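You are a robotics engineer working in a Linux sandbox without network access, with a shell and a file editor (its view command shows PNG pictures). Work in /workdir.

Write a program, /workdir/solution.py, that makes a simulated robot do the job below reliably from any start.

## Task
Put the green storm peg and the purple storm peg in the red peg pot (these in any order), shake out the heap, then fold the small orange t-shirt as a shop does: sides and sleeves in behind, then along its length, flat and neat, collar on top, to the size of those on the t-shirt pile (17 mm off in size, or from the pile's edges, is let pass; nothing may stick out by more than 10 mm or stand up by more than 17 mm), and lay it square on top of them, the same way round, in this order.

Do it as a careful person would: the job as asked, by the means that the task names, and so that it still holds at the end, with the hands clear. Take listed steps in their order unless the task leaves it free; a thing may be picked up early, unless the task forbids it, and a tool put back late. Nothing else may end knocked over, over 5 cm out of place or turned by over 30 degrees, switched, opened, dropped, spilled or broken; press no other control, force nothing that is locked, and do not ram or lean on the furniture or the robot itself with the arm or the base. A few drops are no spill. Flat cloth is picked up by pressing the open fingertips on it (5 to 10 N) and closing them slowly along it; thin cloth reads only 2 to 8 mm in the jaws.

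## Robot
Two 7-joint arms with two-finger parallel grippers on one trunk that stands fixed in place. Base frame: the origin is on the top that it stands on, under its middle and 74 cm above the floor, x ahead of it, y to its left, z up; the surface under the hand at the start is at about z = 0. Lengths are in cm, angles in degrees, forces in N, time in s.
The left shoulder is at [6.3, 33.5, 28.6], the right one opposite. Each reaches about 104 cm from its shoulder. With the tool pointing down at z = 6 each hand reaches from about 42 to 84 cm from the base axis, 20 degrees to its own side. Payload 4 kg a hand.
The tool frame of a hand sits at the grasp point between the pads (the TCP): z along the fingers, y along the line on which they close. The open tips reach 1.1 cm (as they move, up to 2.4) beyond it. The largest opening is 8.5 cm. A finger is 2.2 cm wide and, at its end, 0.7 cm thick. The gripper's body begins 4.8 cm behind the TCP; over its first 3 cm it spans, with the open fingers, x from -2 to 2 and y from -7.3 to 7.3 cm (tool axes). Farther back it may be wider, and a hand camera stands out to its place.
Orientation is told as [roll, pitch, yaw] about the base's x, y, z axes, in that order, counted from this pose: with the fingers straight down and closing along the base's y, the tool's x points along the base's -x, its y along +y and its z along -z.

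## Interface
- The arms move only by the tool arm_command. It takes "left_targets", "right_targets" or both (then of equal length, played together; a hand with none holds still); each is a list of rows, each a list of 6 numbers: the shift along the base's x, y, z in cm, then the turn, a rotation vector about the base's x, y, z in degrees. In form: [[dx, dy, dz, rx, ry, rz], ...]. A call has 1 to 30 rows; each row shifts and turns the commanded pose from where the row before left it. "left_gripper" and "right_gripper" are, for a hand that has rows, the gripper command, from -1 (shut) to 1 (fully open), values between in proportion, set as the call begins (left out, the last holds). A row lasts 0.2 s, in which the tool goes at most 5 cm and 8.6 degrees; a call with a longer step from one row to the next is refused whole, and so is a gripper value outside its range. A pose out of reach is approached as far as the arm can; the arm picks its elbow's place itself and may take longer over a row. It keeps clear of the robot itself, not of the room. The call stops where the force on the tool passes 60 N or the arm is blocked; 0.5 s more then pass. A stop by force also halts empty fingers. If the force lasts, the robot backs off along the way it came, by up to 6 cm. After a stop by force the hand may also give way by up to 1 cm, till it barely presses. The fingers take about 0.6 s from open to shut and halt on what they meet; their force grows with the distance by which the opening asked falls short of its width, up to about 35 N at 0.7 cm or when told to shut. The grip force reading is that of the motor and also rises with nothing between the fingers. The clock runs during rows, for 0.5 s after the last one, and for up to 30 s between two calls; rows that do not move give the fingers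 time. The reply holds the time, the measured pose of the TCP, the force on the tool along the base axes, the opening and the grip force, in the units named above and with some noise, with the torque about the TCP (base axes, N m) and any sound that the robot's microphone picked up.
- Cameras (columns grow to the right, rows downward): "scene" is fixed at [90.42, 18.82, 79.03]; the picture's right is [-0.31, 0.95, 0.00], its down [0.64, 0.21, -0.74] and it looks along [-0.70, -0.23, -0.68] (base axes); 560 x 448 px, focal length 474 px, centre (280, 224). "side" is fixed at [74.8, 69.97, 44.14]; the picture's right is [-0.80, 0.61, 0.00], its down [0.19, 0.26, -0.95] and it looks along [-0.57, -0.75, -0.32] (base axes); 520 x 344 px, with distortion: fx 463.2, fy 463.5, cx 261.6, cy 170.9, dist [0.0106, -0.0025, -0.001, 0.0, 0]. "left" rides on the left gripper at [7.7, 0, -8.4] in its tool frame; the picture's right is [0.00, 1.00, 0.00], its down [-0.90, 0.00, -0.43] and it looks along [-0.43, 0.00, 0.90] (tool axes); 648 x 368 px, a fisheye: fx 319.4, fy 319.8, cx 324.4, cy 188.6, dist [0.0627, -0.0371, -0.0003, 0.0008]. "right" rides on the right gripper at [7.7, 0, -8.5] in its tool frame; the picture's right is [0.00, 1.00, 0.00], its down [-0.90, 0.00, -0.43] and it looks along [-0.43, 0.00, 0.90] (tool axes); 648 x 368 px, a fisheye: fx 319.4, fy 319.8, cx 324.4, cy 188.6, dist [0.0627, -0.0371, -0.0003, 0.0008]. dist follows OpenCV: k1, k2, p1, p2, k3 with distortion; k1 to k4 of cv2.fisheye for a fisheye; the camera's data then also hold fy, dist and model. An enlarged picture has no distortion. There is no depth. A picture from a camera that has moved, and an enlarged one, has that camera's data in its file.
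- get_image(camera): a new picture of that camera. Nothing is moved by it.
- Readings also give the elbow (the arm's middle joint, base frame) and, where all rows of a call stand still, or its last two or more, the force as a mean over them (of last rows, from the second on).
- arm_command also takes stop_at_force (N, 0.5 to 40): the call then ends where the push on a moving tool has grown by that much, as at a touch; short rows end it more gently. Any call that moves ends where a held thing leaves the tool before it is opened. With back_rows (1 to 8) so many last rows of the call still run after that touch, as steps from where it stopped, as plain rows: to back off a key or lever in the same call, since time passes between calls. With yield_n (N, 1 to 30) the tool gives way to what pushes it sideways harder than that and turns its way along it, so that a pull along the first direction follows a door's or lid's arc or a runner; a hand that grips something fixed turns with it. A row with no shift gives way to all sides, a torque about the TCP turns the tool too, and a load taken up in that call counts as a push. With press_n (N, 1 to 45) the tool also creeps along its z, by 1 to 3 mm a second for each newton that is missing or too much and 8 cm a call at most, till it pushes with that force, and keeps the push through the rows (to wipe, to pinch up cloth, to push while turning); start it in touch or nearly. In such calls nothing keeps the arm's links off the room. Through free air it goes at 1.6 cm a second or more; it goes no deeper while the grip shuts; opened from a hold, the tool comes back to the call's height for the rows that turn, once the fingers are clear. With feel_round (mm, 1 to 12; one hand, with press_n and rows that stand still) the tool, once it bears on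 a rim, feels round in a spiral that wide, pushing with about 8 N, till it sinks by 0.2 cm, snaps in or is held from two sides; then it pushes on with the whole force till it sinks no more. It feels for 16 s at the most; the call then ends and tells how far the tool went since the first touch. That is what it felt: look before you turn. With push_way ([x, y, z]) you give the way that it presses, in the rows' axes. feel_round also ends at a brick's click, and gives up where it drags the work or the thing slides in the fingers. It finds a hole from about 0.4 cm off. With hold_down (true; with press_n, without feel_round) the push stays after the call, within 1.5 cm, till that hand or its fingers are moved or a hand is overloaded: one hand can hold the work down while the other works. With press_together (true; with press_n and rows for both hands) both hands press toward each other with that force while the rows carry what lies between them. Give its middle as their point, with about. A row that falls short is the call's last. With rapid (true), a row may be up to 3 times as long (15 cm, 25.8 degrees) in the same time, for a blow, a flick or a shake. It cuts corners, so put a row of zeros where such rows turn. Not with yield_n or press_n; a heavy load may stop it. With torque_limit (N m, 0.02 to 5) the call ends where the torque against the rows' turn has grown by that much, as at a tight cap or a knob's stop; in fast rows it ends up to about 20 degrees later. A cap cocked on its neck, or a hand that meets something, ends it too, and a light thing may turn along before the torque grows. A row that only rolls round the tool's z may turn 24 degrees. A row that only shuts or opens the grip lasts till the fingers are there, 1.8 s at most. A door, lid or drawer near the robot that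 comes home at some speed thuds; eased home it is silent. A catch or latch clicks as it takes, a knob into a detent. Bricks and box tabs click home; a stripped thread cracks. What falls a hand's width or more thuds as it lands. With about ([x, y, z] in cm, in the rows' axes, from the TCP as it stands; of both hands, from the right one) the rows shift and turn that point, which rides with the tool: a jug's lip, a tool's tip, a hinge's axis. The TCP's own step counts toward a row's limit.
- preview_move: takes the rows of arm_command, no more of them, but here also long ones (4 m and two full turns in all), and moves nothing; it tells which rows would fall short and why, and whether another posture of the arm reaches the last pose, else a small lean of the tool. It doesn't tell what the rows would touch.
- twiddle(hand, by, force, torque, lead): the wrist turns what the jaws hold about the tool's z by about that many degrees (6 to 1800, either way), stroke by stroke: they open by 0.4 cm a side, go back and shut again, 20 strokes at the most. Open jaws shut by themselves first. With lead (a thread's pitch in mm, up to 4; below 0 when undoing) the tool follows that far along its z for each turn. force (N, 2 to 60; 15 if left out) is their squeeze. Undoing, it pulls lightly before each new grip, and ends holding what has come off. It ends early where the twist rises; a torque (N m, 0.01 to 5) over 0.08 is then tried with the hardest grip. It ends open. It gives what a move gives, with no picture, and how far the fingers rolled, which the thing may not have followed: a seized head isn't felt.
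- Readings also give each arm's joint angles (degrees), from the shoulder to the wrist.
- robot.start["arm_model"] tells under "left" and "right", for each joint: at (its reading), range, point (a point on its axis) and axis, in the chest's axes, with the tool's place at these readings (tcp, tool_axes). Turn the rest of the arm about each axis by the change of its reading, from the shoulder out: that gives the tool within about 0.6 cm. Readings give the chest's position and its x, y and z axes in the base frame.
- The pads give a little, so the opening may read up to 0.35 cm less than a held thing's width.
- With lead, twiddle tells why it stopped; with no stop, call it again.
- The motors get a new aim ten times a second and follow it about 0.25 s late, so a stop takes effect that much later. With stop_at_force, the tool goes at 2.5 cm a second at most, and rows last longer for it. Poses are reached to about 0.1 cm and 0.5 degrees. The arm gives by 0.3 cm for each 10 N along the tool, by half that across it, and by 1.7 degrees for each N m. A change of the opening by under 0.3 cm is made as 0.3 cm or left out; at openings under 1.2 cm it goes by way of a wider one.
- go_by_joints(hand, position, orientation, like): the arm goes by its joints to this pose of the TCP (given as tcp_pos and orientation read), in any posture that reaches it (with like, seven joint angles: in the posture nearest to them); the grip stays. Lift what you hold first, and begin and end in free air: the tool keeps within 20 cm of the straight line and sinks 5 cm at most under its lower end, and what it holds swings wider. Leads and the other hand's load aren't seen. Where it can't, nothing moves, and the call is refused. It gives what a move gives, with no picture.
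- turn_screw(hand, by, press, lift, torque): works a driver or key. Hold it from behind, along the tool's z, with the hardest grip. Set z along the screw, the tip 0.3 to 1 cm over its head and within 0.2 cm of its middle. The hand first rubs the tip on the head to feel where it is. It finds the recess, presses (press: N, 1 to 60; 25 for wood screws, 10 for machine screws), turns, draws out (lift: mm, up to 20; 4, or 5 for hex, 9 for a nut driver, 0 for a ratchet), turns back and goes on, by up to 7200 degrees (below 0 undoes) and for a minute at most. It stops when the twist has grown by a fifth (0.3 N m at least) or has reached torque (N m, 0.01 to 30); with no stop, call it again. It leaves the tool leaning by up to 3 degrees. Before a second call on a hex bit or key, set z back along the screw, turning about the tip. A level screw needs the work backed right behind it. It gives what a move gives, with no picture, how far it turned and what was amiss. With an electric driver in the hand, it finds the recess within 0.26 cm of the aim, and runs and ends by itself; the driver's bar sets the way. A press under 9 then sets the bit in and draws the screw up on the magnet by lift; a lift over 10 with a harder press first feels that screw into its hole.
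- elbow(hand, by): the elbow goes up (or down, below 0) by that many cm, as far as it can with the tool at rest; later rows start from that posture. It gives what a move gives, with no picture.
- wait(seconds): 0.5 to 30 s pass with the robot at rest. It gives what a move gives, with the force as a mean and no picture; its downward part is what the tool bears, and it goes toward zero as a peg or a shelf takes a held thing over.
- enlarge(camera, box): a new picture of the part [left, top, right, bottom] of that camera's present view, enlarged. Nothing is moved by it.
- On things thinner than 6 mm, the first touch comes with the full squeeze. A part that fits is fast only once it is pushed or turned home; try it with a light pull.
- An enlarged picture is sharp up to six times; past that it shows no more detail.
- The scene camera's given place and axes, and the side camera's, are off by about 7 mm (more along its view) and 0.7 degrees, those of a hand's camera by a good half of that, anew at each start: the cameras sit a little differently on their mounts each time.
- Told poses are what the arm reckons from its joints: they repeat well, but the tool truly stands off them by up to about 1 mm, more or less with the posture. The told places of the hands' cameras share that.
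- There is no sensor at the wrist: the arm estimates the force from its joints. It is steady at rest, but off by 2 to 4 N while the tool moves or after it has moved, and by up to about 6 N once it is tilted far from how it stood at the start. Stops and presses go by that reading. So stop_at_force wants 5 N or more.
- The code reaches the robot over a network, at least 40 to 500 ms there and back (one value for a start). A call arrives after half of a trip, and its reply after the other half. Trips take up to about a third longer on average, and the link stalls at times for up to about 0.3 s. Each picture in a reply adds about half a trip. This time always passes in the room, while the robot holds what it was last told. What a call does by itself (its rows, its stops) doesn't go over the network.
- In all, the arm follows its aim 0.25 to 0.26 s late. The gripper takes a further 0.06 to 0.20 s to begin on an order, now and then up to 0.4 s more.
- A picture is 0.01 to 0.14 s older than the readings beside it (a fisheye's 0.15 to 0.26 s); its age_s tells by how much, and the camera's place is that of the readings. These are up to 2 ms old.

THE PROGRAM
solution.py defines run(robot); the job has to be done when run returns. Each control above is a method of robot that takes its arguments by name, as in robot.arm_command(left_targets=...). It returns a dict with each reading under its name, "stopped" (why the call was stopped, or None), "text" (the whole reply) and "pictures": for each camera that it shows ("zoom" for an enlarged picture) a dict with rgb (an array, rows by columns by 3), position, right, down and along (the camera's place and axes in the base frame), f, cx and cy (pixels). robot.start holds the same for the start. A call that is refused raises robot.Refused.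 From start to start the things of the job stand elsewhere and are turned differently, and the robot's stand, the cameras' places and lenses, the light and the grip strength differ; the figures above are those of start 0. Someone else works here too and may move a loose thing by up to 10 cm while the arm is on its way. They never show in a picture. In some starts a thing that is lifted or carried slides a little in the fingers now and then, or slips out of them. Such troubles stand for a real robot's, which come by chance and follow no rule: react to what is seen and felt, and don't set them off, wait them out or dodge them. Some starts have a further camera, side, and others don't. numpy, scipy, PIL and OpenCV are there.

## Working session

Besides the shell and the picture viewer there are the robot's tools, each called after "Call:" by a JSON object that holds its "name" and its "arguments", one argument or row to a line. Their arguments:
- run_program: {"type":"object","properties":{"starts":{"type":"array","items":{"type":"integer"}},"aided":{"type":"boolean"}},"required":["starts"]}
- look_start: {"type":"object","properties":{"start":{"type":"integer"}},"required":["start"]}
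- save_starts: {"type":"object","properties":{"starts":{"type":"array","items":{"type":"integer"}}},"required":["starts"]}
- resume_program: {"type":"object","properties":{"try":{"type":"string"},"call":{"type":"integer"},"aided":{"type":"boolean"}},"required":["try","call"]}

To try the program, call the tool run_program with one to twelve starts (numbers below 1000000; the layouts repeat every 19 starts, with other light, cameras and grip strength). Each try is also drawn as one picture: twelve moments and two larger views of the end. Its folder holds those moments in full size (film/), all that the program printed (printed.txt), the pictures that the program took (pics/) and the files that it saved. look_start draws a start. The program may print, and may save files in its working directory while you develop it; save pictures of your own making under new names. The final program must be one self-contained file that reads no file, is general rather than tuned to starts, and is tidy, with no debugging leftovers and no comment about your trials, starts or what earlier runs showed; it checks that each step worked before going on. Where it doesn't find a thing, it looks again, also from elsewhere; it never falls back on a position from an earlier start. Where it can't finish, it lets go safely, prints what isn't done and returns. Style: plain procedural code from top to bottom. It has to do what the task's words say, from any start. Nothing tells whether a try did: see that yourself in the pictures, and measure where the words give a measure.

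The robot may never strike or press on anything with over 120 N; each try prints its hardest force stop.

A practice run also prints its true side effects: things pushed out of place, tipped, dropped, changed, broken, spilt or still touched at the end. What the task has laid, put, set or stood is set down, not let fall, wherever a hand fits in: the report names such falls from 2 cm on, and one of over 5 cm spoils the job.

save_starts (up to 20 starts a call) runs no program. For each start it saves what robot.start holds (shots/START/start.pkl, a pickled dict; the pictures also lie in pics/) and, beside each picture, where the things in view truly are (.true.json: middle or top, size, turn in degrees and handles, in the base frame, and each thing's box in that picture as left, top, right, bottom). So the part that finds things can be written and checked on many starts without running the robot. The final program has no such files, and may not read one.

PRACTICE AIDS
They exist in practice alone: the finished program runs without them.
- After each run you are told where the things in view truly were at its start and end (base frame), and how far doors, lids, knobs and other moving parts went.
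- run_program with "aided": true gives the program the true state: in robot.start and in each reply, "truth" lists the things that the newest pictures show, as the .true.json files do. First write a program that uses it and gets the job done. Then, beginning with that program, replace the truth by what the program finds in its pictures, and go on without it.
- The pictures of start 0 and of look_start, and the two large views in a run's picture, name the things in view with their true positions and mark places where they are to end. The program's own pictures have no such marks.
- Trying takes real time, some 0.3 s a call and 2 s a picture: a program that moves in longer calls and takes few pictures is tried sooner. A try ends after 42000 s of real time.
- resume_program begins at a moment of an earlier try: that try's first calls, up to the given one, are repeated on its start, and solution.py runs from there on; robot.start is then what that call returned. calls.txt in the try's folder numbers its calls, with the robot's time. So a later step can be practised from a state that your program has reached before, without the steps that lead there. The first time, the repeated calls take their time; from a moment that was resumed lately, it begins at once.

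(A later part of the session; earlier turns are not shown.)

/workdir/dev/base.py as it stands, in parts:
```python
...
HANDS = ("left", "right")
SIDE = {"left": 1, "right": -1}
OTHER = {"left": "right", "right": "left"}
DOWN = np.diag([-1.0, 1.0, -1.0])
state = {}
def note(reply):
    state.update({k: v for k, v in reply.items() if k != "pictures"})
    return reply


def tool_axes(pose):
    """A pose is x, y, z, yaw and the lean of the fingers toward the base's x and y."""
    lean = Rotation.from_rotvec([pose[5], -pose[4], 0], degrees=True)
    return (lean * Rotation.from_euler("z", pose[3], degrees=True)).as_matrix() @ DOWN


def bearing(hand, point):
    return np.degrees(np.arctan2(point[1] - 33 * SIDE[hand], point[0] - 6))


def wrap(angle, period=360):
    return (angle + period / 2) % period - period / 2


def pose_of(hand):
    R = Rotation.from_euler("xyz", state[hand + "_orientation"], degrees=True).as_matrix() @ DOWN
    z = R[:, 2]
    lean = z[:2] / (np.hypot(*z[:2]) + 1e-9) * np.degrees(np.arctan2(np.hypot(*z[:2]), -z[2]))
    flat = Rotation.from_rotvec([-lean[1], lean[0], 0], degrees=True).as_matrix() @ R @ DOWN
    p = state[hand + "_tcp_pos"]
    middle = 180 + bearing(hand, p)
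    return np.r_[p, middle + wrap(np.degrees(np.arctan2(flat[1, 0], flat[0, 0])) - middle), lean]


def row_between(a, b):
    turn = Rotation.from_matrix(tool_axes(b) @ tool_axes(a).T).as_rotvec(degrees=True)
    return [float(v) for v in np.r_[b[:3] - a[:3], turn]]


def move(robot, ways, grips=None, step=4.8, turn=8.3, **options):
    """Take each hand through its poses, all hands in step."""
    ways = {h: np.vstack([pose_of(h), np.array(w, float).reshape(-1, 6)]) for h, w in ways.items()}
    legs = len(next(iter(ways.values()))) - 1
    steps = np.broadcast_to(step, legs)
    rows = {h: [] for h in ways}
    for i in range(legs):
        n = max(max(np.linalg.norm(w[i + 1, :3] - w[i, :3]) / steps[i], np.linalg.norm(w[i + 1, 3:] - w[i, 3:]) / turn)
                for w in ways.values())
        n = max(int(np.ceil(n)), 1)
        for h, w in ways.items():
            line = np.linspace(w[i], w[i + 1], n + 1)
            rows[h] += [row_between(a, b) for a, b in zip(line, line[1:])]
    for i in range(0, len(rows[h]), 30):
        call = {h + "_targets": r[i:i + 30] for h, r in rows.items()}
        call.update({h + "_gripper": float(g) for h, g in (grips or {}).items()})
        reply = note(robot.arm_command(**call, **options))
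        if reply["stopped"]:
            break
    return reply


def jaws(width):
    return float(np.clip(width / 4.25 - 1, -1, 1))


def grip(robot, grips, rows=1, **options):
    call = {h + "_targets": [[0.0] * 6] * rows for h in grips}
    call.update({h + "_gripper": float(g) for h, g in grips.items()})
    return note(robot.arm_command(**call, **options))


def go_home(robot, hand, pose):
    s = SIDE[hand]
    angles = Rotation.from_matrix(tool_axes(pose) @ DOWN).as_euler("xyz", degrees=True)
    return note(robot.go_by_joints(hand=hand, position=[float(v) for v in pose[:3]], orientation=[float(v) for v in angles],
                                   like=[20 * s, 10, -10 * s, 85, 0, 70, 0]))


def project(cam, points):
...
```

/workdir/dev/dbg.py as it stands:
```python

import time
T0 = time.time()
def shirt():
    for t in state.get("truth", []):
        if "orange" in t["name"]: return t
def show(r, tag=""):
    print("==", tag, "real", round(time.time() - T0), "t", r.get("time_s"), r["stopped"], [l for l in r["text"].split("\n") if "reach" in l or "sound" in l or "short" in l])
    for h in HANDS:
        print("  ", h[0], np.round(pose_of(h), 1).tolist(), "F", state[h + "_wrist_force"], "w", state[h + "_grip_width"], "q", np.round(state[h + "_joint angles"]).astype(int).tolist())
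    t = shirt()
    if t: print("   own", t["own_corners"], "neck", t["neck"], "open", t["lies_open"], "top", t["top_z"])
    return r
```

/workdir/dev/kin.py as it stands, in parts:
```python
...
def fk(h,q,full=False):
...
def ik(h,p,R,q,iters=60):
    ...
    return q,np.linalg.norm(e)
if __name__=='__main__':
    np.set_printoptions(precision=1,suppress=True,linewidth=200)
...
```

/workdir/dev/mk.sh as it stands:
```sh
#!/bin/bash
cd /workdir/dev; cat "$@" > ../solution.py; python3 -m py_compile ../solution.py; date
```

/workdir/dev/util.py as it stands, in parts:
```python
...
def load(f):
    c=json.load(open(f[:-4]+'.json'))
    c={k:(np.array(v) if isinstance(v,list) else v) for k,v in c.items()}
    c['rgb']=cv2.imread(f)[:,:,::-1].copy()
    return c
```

View /workdir/v/a.png

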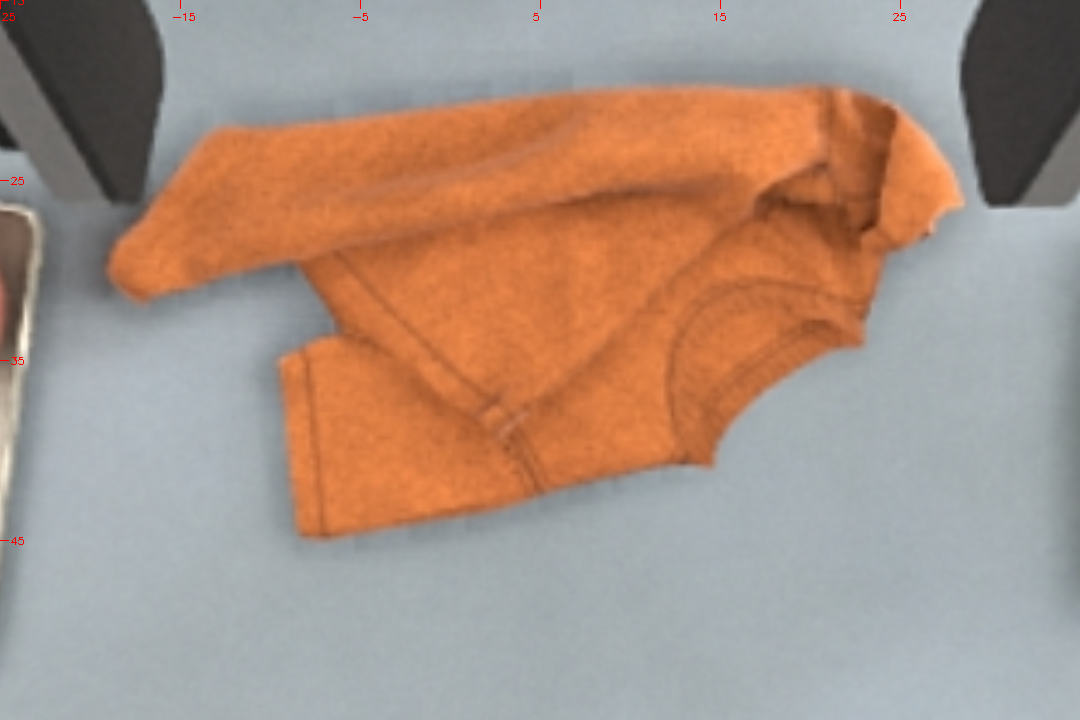

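```bash
cd /workdir/dev && python3 - <<'EOF'
s=open('base.py').read()
s=s.replace('''def row_between(a, b):''','''def within_reach(hand, pose):
    """The pose, leaned toward or away from the shoulder as little as the arm needs to get there."""
    pose = np.array(pose, float)
    shoulder = np.array([6.0, 33.0 * SIDE[hand], 28.6])
    out = (pose[:2] - shoulder[:2]) / np.linalg.norm(pose[:2] - shoulder[:2])
    for extra in sorted(np.arange(-50, 71, 1.0), key=abs):
        leaned = pose + np.r_[0, 0, 0, 0, extra * out]
        along = tool_axes(leaned)[:, 2]
        wrist = pose[:3] - 31 * along - shoulder
        far, level = np.linalg.norm(wrist), np.hypot(*wrist[:2])
        if not 25.5 < far < 71.5 or level < 14:
            continue
        rise = np.arctan2(wrist[2], level) - np.arccos((31.4 ** 2 + far ** 2 - 42.1 ** 2) / (62.8 * far))
        if np.r_[np.cos(rise) * wrist[:2] / level, np.sin(rise)] @ along > np.cos(np.radians(112)):
            return leaned
    return pose


def row_between(a, b):''')
s=s.replace('''ways = {h: np.vstack([pose_of(h), np.array(w, float).reshape(-1, 6)]) for h, w in ways.items()}''','''ways = {h: np.array([pose_of(h)] + [within_reach(h, p) for p in w]) for h, w in ways.items()}''')
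open('base.py','w').write(s)
EOF
cat > vis.py <<'EOF'

PX = 5
ORIGIN = np.array([0.0, -56.0])
GRID = np.stack(np.meshgrid(np.arange(72 * PX), np.arange(130 * PX), indexing="ij"), -1) / PX + ORIGIN


def picture(robot, camera):
    return robot.get_image(camera=camera)["pictures"][camera]


def top_view(cam, z):
    uv = project(cam, np.dstack([GRID, np.full(GRID.shape[:2], z)])).astype(np.float32)
    return cv2.remap(cam["rgb"], uv[..., 0], uv[..., 1], cv2.INTER_LINEAR)


def disc(radius):
    return cv2.getStructuringElement(cv2.MORPH_ELLIPSE, (2 * int(radius * PX) + 1,) * 2)


def largest(mask):
    count, labels, stats, _ = cv2.connectedComponentsWithStats(mask.astype(np.uint8))
    return labels == 1 + stats[1:, 4].argmax() if count > 1 else np.zeros(mask.shape, bool)


def cloth_mask(view):
    h, s, v = cv2.split(cv2.cvtColor(view, cv2.COLOR_RGB2HSV))
    orange = ((h >= 6) & (h <= 16) & (s > 110) & (v > 35)).astype(np.uint8)
    core = largest(cv2.morphologyEx(orange, cv2.MORPH_OPEN, disc(0.8)))
    return ndimage.binary_fill_holes(orange & cv2.dilate(core.astype(np.uint8), disc(1.0)))


def outline(mask):
    contours, _ = cv2.findContours(mask.astype(np.uint8), cv2.RETR_EXTERNAL, cv2.CHAIN_APPROX_NONE)
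    return max(contours, key=len)[:, 0, ::-1] / PX + ORIGIN


def unit(v):
    return v / (np.linalg.norm(v) + 1e-9)


def inward(mask, point, radius=4.0):
    near = GRID[mask & (np.linalg.norm(GRID - point, axis=-1) < radius)]
    return unit(near.mean(0) - point)
EOF
cat > e3.py <<'EOF'

def truth(name):
    return next(t for t in state["truth"] if name in t["name"])

def yaw_for(hand, point, camera_dir, either=True):
    middle = 180 + bearing(hand, point)
    yaw = np.degrees(np.arctan2(-camera_dir[1], -camera_dir[0]))
    return middle + wrap(yaw - middle, 180 if either else 360)

V = {}
def pinch(robot, spots):
    """spots: hand -> (tip, inward)"""
    goal = {}
    for h, (p, n) in spots.items():
        if V["scoop"]:
            q = p + 1.2 * n; cam = np.array([-n[1], n[0]])
        else:
            q = p + 2.0 * n; cam = n
        goal[h] = np.r_[q, 2.9, yaw_for(h, q, cam), 0, 0]
    w = V["w"]
    show(move(robot, {h: [g + [0, 0, 8, 0, 0, 0], g] for h, g in goal.items()}, {h: jaws(w) for h in goal}, step=[4.8, 3]), "down")
    show(grip(robot, {h: jaws(w) for h in goal}, 2, press_n=7), "press")
    show(grip(robot, {h: -1 for h in goal}, 2, press_n=7), "shut")

def hold_yaw(h):
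    """yaw with the jaws' exit toward the other hand"""
    return None

def turned(h, n, want):
    """yaw after turning the gripped inward direction n to want"""
    y = pose_of(h)[3] + wrap(np.degrees(np.arctan2(want[1], want[0]) - np.arctan2(n[1], n[0])))
    return float(np.clip(y, 180 - 25 * SIDE[h] - 135, 180 - 25 * SIDE[h] + 135))

def look(robot, yc):
    show(move(robot, {"left": [[30, yc + 4, 52, 180, 14, 0]], "right": [[38, -32, 45, 200, 0, 0]]}), "look")
    cam = picture(robot, "left")
    return cloth_mask(top_view(cam, 0.3))

def lift_and_lay(robot, span, hang, yc, ns, shake=True):
    yaws = {h: turned(h, ns[h], unit(np.array([V["dx"], -SIDE[h]]))) for h in HANDS}
    def at(x, z, lean=20, less=0):
        return {h: np.array([x, yc + SIDE[h] * (span - less) / 2, z, yaws[h], 0, -SIDE[h] * lean]) for h in HANDS}
    top = hang + 6
    end = max(14, 50 - hang)
    rise = {h: pose_of(h) + [0, 0, 12, 0, 0, 0] for h in HANDS}
    show(move(robot, {h: [rise[h], at(44, top, less=2)[h]] for h in HANDS}), "lifted")
    if shake:
        a, b = at(38, top + 4, less=2), at(50, top, less=2)
        show(move(robot, {h: [a[h], b[h], a[h], b[h], b[h]] for h in HANDS}, step=14, rapid=True), "shaken")
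    picture(robot, "scene")
    r = show(move(robot, {h: [at(end + hang + 6, top)[h], at(end + hang + 6, top)[h], at(end + hang / 2, hang / 2 + 2, 10)[h], at(end, 4.5, 0)[h]] for h in HANDS}, step=3.5), "laid")
    show(move(robot, {h: [pose_of(h), pose_of(h), pose_of(h), pose_of(h) + [2, 0, 12, 0, 0, 0]] for h in HANDS}, {h: jaws(4) for h in HANDS}), "released")

def run(robot):
    note(robot.start)
    key = int(round(robot.start["pictures"]["scene"]["f"] * 10))
    V["scoop"] = key % 2 == 0
    V["w"] = 4.0 if V["scoop"] else 3.5
    V["dx"] = 0.0
    print("wall", time.time(), V)
    go_home(robot, "left", np.array([40, 35, 40, 150, 0, 0]))
    go_home(robot, "right", np.array([40, -25, 40, 210, 0, 0]))
    move(robot, {"left": [[32, 22, 50, 180, 14, 0]], "right": [[32, -15, 50, 180, 14, 0]]})
    picture(robot, "right")
    cam = note(robot.get_image(camera="left"))["pictures"]["left"]
    tray, pile = truth("tray"), truth("yellow")
    yc = (tray["centre"][1] + 7 + pile["centre"][1] - 11) / 2 - 1
    move(robot, {"left": [[35, 45, 32, 110, 0, 10]], "right": [[32, -22, 32, 260, 0, -10]]})
    picture(robot, "left"); picture(robot, "right")
    move(robot, {"left": [[45, 35, 35, 220, 10, 0]], "right": [[45, -5, 35, 130, 0, 0]]})
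    picture(robot, "left"); picture(robot, "right")
    mask = look(robot, yc)
    edge = outline(mask)
    tip = edge[np.linalg.norm(edge - GRID[mask].mean(0), axis=1).argmax()]
    move(robot, {"left": [[38, 44, 38, 180, 0, 0]]})
    h = "right"
    ns = {h: inward(mask, tip)}
    pinch(robot, {h: (tip, ns[h])})
    for k in range(3):
        o, s = OTHER[h], SIDE[h]
        yaw = turned(h, ns[h], np.array([0, -s]))
        wait = [36, yc - s * 42, 38, 180, 0, 0]
        top = np.array([40, yc - s * 18, 60, yaw, 0, -s * 40])
        grips = {o: jaws(6)}
        r = show(move(robot, {h: [pose_of(h) + [0, 0, 0.5, 0, 0, 0], pose_of(h) + [0, 0, 1, 0, 0, 0], [40, yc, 50, yaw, 0, -s * 30], top],
                              o: [pose_of(o), pose_of(o), wait, wait]}, grips), "hung")
        if state[h + "_grip_width"] < 0.05:
            print("LOST"); return
        if k == 1:
            up = np.array([0, 0, 12, 0, 0, 0])
            show(move(robot, {h: [top - up, top, top - up, top, top]}, step=14, rapid=True), "shaken")
        show(move(robot, {h: [[40, yc + s * 23, 15, yaw, 0, -s * 35]], o: [[32, yc - s * 14, 38, 180, 14, 0]]}, step=4), "tail")
        mask = cloth_mask(top_view(picture(robot, o), 0.3))
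        edge = outline(mask)
        far = np.linalg.norm(edge - pose_of(h)[:2], axis=1) * ((edge[:, 1] - pose_of(h)[1]) * s < 0)
        tip = edge[far.argmax()]
        ns[o] = inward(mask, tip)
        length = far.max() + 15 - 5
        print("tip", tip, ns[o], "length", length)
        pinch(robot, {o: (tip, ns[o])})
        if k < 2:
            h = o
    yaws = {g: turned(g, ns[g], np.array([0, -SIDE[g]])) for g in HANDS}
    span = length - 8
    show(move(robot, {g: [[44, yc + SIDE[g] * span / 2, 36, yaws[g], 0, -SIDE[g] * 25]] for g in HANDS}), "spread")
    show(move(robot, {g: [pose_of(g) + [0, SIDE[g] * (56 - span) / 2, 0, 0, 0, 0]] for g in HANDS}, step=0.5, stop_at_force=6), "taut")
    span = pose_of("left")[1] - pose_of("right")[1]
    print("span", span)
    ns = {g: np.array([0, -SIDE[g]]) for g in HANDS}
    lift_and_lay(robot, span - 2, 26, yc, ns)
    for pair in ((2, 3), (0, 1)):
        mask = look(robot, yc)
        own = np.array(shirt()["own_corners"])[list(pair), :2]
        own = own[np.argsort(-own[:, 1])]
        if np.linalg.norm(own[0] - own[1]) < 14:
            print("too close"); return
        ns = {g: inward(mask, p) for g, p in zip(HANDS, own)}
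        move(robot, {g: [[p[0], p[1] + SIDE[g] * 4, 30, 180, 0, 0]] for g, p in zip(HANDS, own)})
        pinch(robot, {g: (p, ns[g]) for g, p in zip(HANDS, own)})
        V["dx"] = 0.3 if pair[0] else 1.0
        lift_and_lay(robot, 44 if pair[0] else 27, 32 if pair[0] else 42, yc, ns, shake=False)
    look(robot, yc)
    robot.enlarge(camera="left", box=[170, 0, 480, 260])
    print("wall", time.time())
EOF
./mk.sh base.py vis.py dbg.py e3.py; python3 - <<'EOF'
import pickle
for i in range(19):
    s=pickle.load(open(f'/workdir/shots/{i}/start.pkl','rb')); print(i,int(round(s["pictures"]["scene"]["f"]*10))%2==0,end='; ')
EOF
cat > fake.py <<'EOF'
"""kinematic stand-in for the robot: catches programming errors and unreachable poses before a slow run"""
from kin import *
import json, glob, sys
class Fake:
    class Refused(Exception): pass
    def __init__(s,i,pic=None):
        s.start=pickle.load(open(f'/workdir/shots/{i}/start.pkl','rb')); s.t=0; s.pic=pic
        T={}
        for j in (5,i):
          for f in glob.glob(f'/workdir/shots/{j}/pics/*.true.json'):
            for t in json.load(open(f))['things']: T[t['name']]=t
        s.truth=list(T.values()); s.start['truth']=s.truth
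        s.q={h:np.array(s.start[h+'_joint angles']) for h in HANDS}; s.w={h:8.5 for h in HANDS}
    def reply(s,text=''):
        r={'stopped':None,'text':text,'truth':s.truth,'time_s':round(s.t,1),'pictures':{}}
        for h in HANDS:
            p,R=fk(h,s.q[h])
            r[h+'_tcp_pos']=list(p); r[h+'_orientation']=list(Rotation.from_matrix(R@DOWN).as_euler('xyz',degrees=True))
            r[h+'_wrist_force']=[0,0,0]; r[h+'_grip_width']=s.w[h]; r[h+'_joint angles']=list(s.q[h]); r[h+'_grasp_force']=0
        return r
    def go_by_joints(s,hand,position,orientation,like):
        s.q[hand],e=ik(hand,np.array(position),Rotation.from_euler('xyz',orientation,degrees=True).as_matrix()@DOWN,like); s.t+=6
        return s.reply()
    def arm_command(s,**k):
        json.dumps(k); text=''; n=0
        for h in HANDS:
            rows=k.get(h+'_targets')
            if rows is None:
                assert h+'_gripper' not in k
                continue
            assert 1<=len(rows)<=30 and n in (0,len(rows)); n=len(rows)
            if h+'_gripper' in k: s.w[h]=max(.3,(k[h+'_gripper']+1)*4.25)
            p,R=fk(h,s.q[h]); m=3 if k.get('rapid') else 1; worst=0
            for r in rows:
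                assert np.linalg.norm(r[:3])<=5*m and np.linalg.norm(r[3:])<=8.6*m, r
                p=p+r[:3]; R=Rotation.from_rotvec(r[3:],degrees=True).as_matrix()@R
                s.q[h],e=ik(h,p,R,s.q[h]); 
                if e>max(.3,worst): worst=e; text+=f'{h} short {e:.1f} at {np.round(p)} q {np.round(s.q[h])}\n'
        s.t+=n*.2+.9
        return s.reply(text)
    def get_image(s,camera):
        s.t+=.6; r={'stopped':None,'text':'','truth':s.truth,'pictures':{camera:s.pic or s.start['pictures']['scene']}}
        return r
    def enlarge(s,camera,box): return {'pictures':{'zoom':s.pic}}
    def wait(s,seconds): s.t+=seconds; return s.reply()
if __name__=='__main__':
    from util import load
    sys.path.insert(0,'/workdir'); import solution
    solution.run(Fake(int(sys.argv[1]),load(sys.argv[2]) if len(sys.argv)>2 else None))
EOF
python3 fake.py 5 /workdir/runs/003_start0/pics/035_left.png | grep -v own | cut -c1-260 | paste - - - | sed 's/F \[0, 0, 0\]//g; s/  */ /g' | cut -c1-330
```

```text
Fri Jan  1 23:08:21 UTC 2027
0 True; 1 False; 2 False; 3 True; 4 True; 5 True; 6 False; 7 True; 8 False; 9 False; 10 True; 11 False; 12 False; 13 True; 14 True; 15 True; 16 True; 17 True; 18 False; wall 1798844902.151655 {'scoop': True, 'w': 4.0, 'dx': 0.0}	== look real 0 t 27.0 None []	 l [30.0, 9.6, 52.0, 180.0, 14.0, -0.0] w 8.5 q [38, 0, -16, 69, 11, 103, -51]
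 r [38.0, -32.0, 45.0, 200.0, 0.0, -0.0] w 8.5 q [0, 1, -1, 79, 0, 100, 18]	 l [38.0, 44.0, 38.0, 180.0, 0.0, 0.0] w 8.5 q [9, 3, 30, 90, -1, 87, 21]	 r [29.4, -17.8, 2.9, 187.2, -0.0, 0.0] w 4.0 q [28, 31, -6, 137, 15, 12, -41]
== press real 0 t 34.5 None []	 l [38.0, 44.0, 38.0, 180.0, 0.0, 0.0] w 8.5 q [9, 3, 30, 90, -1, 87, 21]	 r [29.4, -17.8, 2.9, 187.2, -0.0, 0.0] w 4.0 q [28, 31, -6, 137, 15, 12, -41]
== shut real 0 t 35.8 None []	 l [38.0, 44.0, 38.0, 180.0, 0.0, 0.0] w 8.5 q [9, 3, 30, 90, -1, 87, 21]	 r [29.4, -17.8, 2.9, 187.2, -0.0, 0.0] w 0.3 q [28, 31, -6, 137, 15, 12, -41]
== hung real 0 t 40.3 None []	 l [36.0, 47.6, 38.0, 180.0, 0.0, 0.0] w 6.0 q [5, 2, 33, 91, -1, 87, 28]	 r [40.0, 23.6, 60.0, 180.0, 3.1, 45.2] w 0.3 q [38, 32, -28, 28, -5, 83, -59]
== tail real 0 t 44.4 None []	 l [32.0, 19.6, 38.0, 180.0, 14.0, -0.0] w 6.0 q [24, -12, -8, 105, 6, 75, -34]	 r [40.0, -17.4, 15.0, 180.0, 0.0, 35.0] w 0.3 q [-27, 28, -31, 123, -36, 38, 29]
tip [26. 28.2] [-0.17139092 -0.9852031 ] length 57.700923607411596	 l [25.8, 27.0, 2.9, 170.1, -8.6, 2.6] w 4.0 q [18, 31, 2, 142, -3, 16, -4]	 r [40.0, -17.4, 15.0, 180.0, 0.0, 35.0] w 0.3 q [-27, 28, -31, 123, -36, 38, 29]
== press real 0 t 49.0 None []	 l [25.8, 27.0, 2.9, 170.1, -8.6, 2.6] w 4.0 q [18, 31, 2, 142, -3, 16, -4]	 r [40.0, -17.4, 15.0, 180.0, 0.0, 35.0] w 0.3 q [-27, 28, -31, 123, -36, 38, 29]
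== shut real 0 t 50.3 None []	 l [25.8, 27.0, 2.9, 170.1, -8.6, 2.6] w 0.3 q [18, 31, 2, 142, -3, 16, -4]	 r [40.0, -17.4, 15.0, 180.0, 0.0, 35.0] w 0.3 q [-27, 28, -31, 123, -36, 38, 29]
== hung real 0 t 54.8 None []	 l [40.0, -12.4, 60.0, 180.0, 0.0, -40.0] w 0.3 q [33, 22, -9, 38, -26, 92, -48]	 r [36.0, -36.4, 38.0, 180.0, 0.0, -0.0] w 6.0 q [-28, -1, -20, 94, 0, 87, 7]
== shaken real 0 t 56.7 None []	 l [40.0, -12.4, 60.0, 180.0, 0.0, -40.0] w 0.3 q [32, 22, -10, 38, -26, 92, -48]	 r [36.0, -36.4, 38.0, 180.0, 0.0, -0.0] w 6.0 q [-28, -1, -20, 94, 0, 87, 7]
== tail real 0 t 60.8 None []	 l [40.0, 28.6, 15.0, 180.0, 0.0, -35.0] w 0.3 q [-17, 26, 7, 119, -42, 58, 53]	 r [32.0, -8.4, 38.0, 180.0, 14.0, 0.0] w 6.0 q [-7, 1, -60, 94, 13, 77, -55]
tip [ 29.6 -19. ] [-0.12612787 0.99201399] length 58.722434636691965	 l [40.0, 28.6, 15.0, 180.0, 0.0, -35.0] w 0.3 q [-17, 26, 7, 119, -42, 58, 53]	 r [29.5, -17.8, 2.9, 187.3, -0.0, 0.0] w 4.0 q [14, 34, -25, 137, 50, 18, -76]
== press real 0 t 65.4 None []	 l [40.0, 28.6, 15.0, 180.0, 0.0, -35.0] w 0.3 q [-17, 26, 7, 119, -42, 58, 53]	 r [29.5, -17.8, 2.9, 187.3, -0.0, 0.0] w 4.0 q [14, 34, -25, 137, 50, 18, -76]
== shut real 0 t 66.7 None []	 l [40.0, 28.6, 15.0, 180.0, 0.0, -35.0] w 0.3 q [-17, 26, 7, 119, -42, 58, 53]	 r [29.5, -17.8, 2.9, 187.3, -0.0, 0.0] w 0.3 q [14, 34, -25, 137, 50, 18, -76]
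== hung real 0 t 71.2 None []	 l [36.0, 47.6, 38.0, 180.0, 0.0, 0.0] w 6.0 q [-11, 2, 16, 91, -1, 87, 27]	 r [40.0, 23.6, 60.0, 180.0, 3.1, 45.1] w 0.3 q [33, 36, -57, 27, 19, 84, -66]
== tail real 1 t 75.3 None []	 l [32.0, 19.6, 38.0, 180.0, 14.0, -0.0] w 6.0 q [6, -12, -22, 104, 2, 75, -28]	 r [40.0, -17.4, 15.0, 180.0, 0.0, 35.0] w 0.3 q [-49, 46, -70, 122, 16, 32, -23]
tip [26. 28.2] [-0.17139092 -0.9852031 ] length 57.701170950869766	 l [25.8, 27.0, 2.9, 170.1, -8.6, 2.6] w 4.0 q [11, 31, -7, 142, 13, 17, -21]	 r [40.0, -17.4, 15.0, 180.0, 0.0, 35.0] w 0.3 q [-49, 46, -70, 122, 16, 32, -23]
== press real 1 t 79.9 None []	 l [25.8, 27.0, 2.9, 170.1, -8.6, 2.6] w 4.0 q [11, 31, -7, 142, 13, 17, -21]	 r [40.0, -17.4, 15.0, 180.0, 0.0, 35.0] w 0.3 q [-49, 46, -70, 122, 16, 32, -23]
== shut real 1 t 81.2 None []	 l [25.8, 27.0, 2.9, 170.1, -8.6, 2.6] w 0.3 q [11, 31, -7, 142, 13, 17, -21]	 r [40.0, -17.4, 15.0, 180.0, 0.0, 35.0] w 0.3 q [-49, 46, -70, 122, 16, 32, -23]
== spread real 1 t 83.7 None []	 l [44.0, 30.4, 36.0, 180.0, 0.0, -25.0] w 0.3 q [-34, 13, -24, 88, -19, 85, 13]	 r [44.0, -19.3, 36.0, 172.8, 0.0, 25.0] w 0.3 q [-51, 28, -80, 90, 5, 74, -33]
== taut real 1 t 86.0 None []	 l [44.0, 33.6, 36.0, 180.0, 0.0, -25.0] w 0.3 q [-37, 14, -22, 87, -19, 87, 17]	 r [44.0, -22.4, 36.0, 172.8, 0.0, 25.0] w 0.3 q [-56, 29, -81, 90, 5, 76, -30]
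span 55.997110244469624	== lifted real 1 t 88.3 None []	 l [44.0, 31.6, 32.0, 180.0, 0.0, -20.0] w 0.3 q [-32, 14, -23, 93, -15, 78, 13]
 r [44.0, -20.4, 32.0, 172.8, 0.0, 20.0] w 0.3 q [-48, 28, -76, 94, 9, 70, -34]	== shaken real 1 t 90.2 None []	 l [50.0, 31.6, 32.0, 180.0, 0.0, -20.0] w 0.3 q [-32, 23, -30, 82, -9, 79, 6]
 r [50.0, -20.4, 32.0, 172.8, 0.0, 20.0] w 0.3 q [-36, 32, -65, 83, 11, 74, -32]	== laid real 1 t 94.9 None []	 l [24.0, 32.6, 4.5, 180.0, -13.0, 0.3] w 0.3 q [-9, 29, -14, 142, 16, 23, -18]
 r [24.0, -21.4, 4.5, 172.8, -5.1, -3.3] w 0.3 q [10, 31, -30, 142, 41, 22, -84]	== released real 1 t 97.0 None []	 l [26.0, 32.6, 16.5, 180.0, -13.0, 0.3] w 4.0 q [-20, 10, -24, 129, 4, 55, -7]
 r [26.0, -21.4, 16.5, 172.8, -5.1, -3.3] w 4.0 q [-19, 14, -57, 129, 14, 50, -55]	== look real 1 t 99.7 None []	 l [30.0, 9.6, 52.0, 180.0, 14.0, -0.0] w 4.0 q [-5, 1, -60, 68, 13, 103, -51]
 r [38.0, -32.0, 45.0, 200.0, 0.0, 0.0] w 4.0 q [-48, 4, -53, 78, 4, 100, 15]	 l [43.2, 1.5, 2.9, 102.2, 0.0, -0.0] w 4.0 q [9, 60, -56, 96, 58, 58, -8]	 r [25.6, -7.4, 2.9, 250.9, 0.0, -0.0] w 4.0 q [-109, -36, -149, 129, -45, 26, 67]
== press real 1 t 107.2 None []	 l [43.2, 1.5, 2.9, 102.2, 0.0, -0.0] w 4.0 q [9, 60, -56, 96, 58, 58, -8]	 r [25.6, -7.4, 2.9, 250.9, 0.0, -0.0] w 4.0 q [-109, -36, -149, 129, -45, 26, 67]
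== shut real 1 t 108.5 None []	 l [43.2, 1.5, 2.9, 102.2, 0.0, -0.0] w 0.3 q [9, 60, -56, 96, 58, 58, -8]	 r [25.6, -7.4, 2.9, 250.9, 0.0, -0.0] w 0.3 q [-109, -36, -149, 129, -45, 26, 67]
== lifted real 1 t 112.4 None []	 l [44.0, 26.6, 38.0, 196.7, 0.0, -20.0] w 0.3 q [-56, 24, -74, 84, 3, 83, -33]	 r [44.0, -15.4, 38.0, 163.3, 0.0, 20.0] w 0.3 q [-123, -21, -108, 84, -39, 94, -3]
== laid real 1 t 117.9 None []	 l [18.0, 27.6, 4.5, 196.7, -21.0, 9.4] w 0.3 q [-4, 39, -38, 142, 35, 36, -83]	 r [18.0, -16.4, 4.5, 163.3, -4.7, -6.5] w 0.3 q [-85, -43, -115, 141, -57, 43, 1]
== released real 1 t 120.0 None []	 l [20.0, 27.6, 16.5, 196.7, -21.0, 9.4] w 4.0 q [-25, 20, -58, 130, 14, 63, -61]	 r [20.0, -16.4, 16.5, 163.3, -4.7, -6.5] w 4.0 q [-67, -29, -91, 130, -28, 61, -22]
== look real 1 t 122.7 None []	 l [30.0, 9.6, 52.0, 180.0, 14.0, -0.0] w 4.0 q [-49, -11, -80, 68, -4, 102, -33]	 r [38.0, -32.0, 45.0, 200.0, 0.0, 0.0] w 4.0 q [-51, 5, -58, 78, 4, 100, 14]
too close		
```

```bash
cd /workdir/dev && python3 - <<'EOF'
s=open('e3.py').read()
s=s.replace('''def lift_and_lay(robot, span, hang, yc, ns, shake=True):''','''def lift_and_lay(robot, span, hang, yc, ns, shake=True, way=1):''')
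s=s.replace('''    end = max(14, 50 - hang)
''','''    end = max(14, 50 - hang) if way > 0 else 50
''')
s=s.replace('''a, b = at(38, top + 4, less=2), at(50, top, less=2)''','''a, b = at(46, top + 4, less=2), at(34, top, less=2)''')
s=s.replace('''[at(end + hang + 6, top)[h], at(end + hang + 6, top)[h], at(end + hang / 2, hang / 2 + 2, 10)[h], at(end, 4.5, 0)[h]]''','''[at(max(23, end + way * (hang + 6)), top - (3 if way < 0 else 0))[h], at(end + way * hang / 2, hang / 2 + 2, 10)[h], at(end, 4.5, 0)[h]]''')
s=s.replace("lift_and_lay(robot, span - 2, 26, yc, ns)","lift_and_lay(robot, span - 2, 27, yc, ns, way=-1)")
open('e3.py','w').write(s)
EOF
./mk.sh base.py vis.py dbg.py e3.py;python3 fake.py 5 /workdir/runs/003_start0/pics/035_left.png | grep -E "short|Error|laid"
```

```text
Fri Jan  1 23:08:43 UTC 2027
== laid real 0 t 94.7 None []
== laid real 1 t 117.7 None []
```

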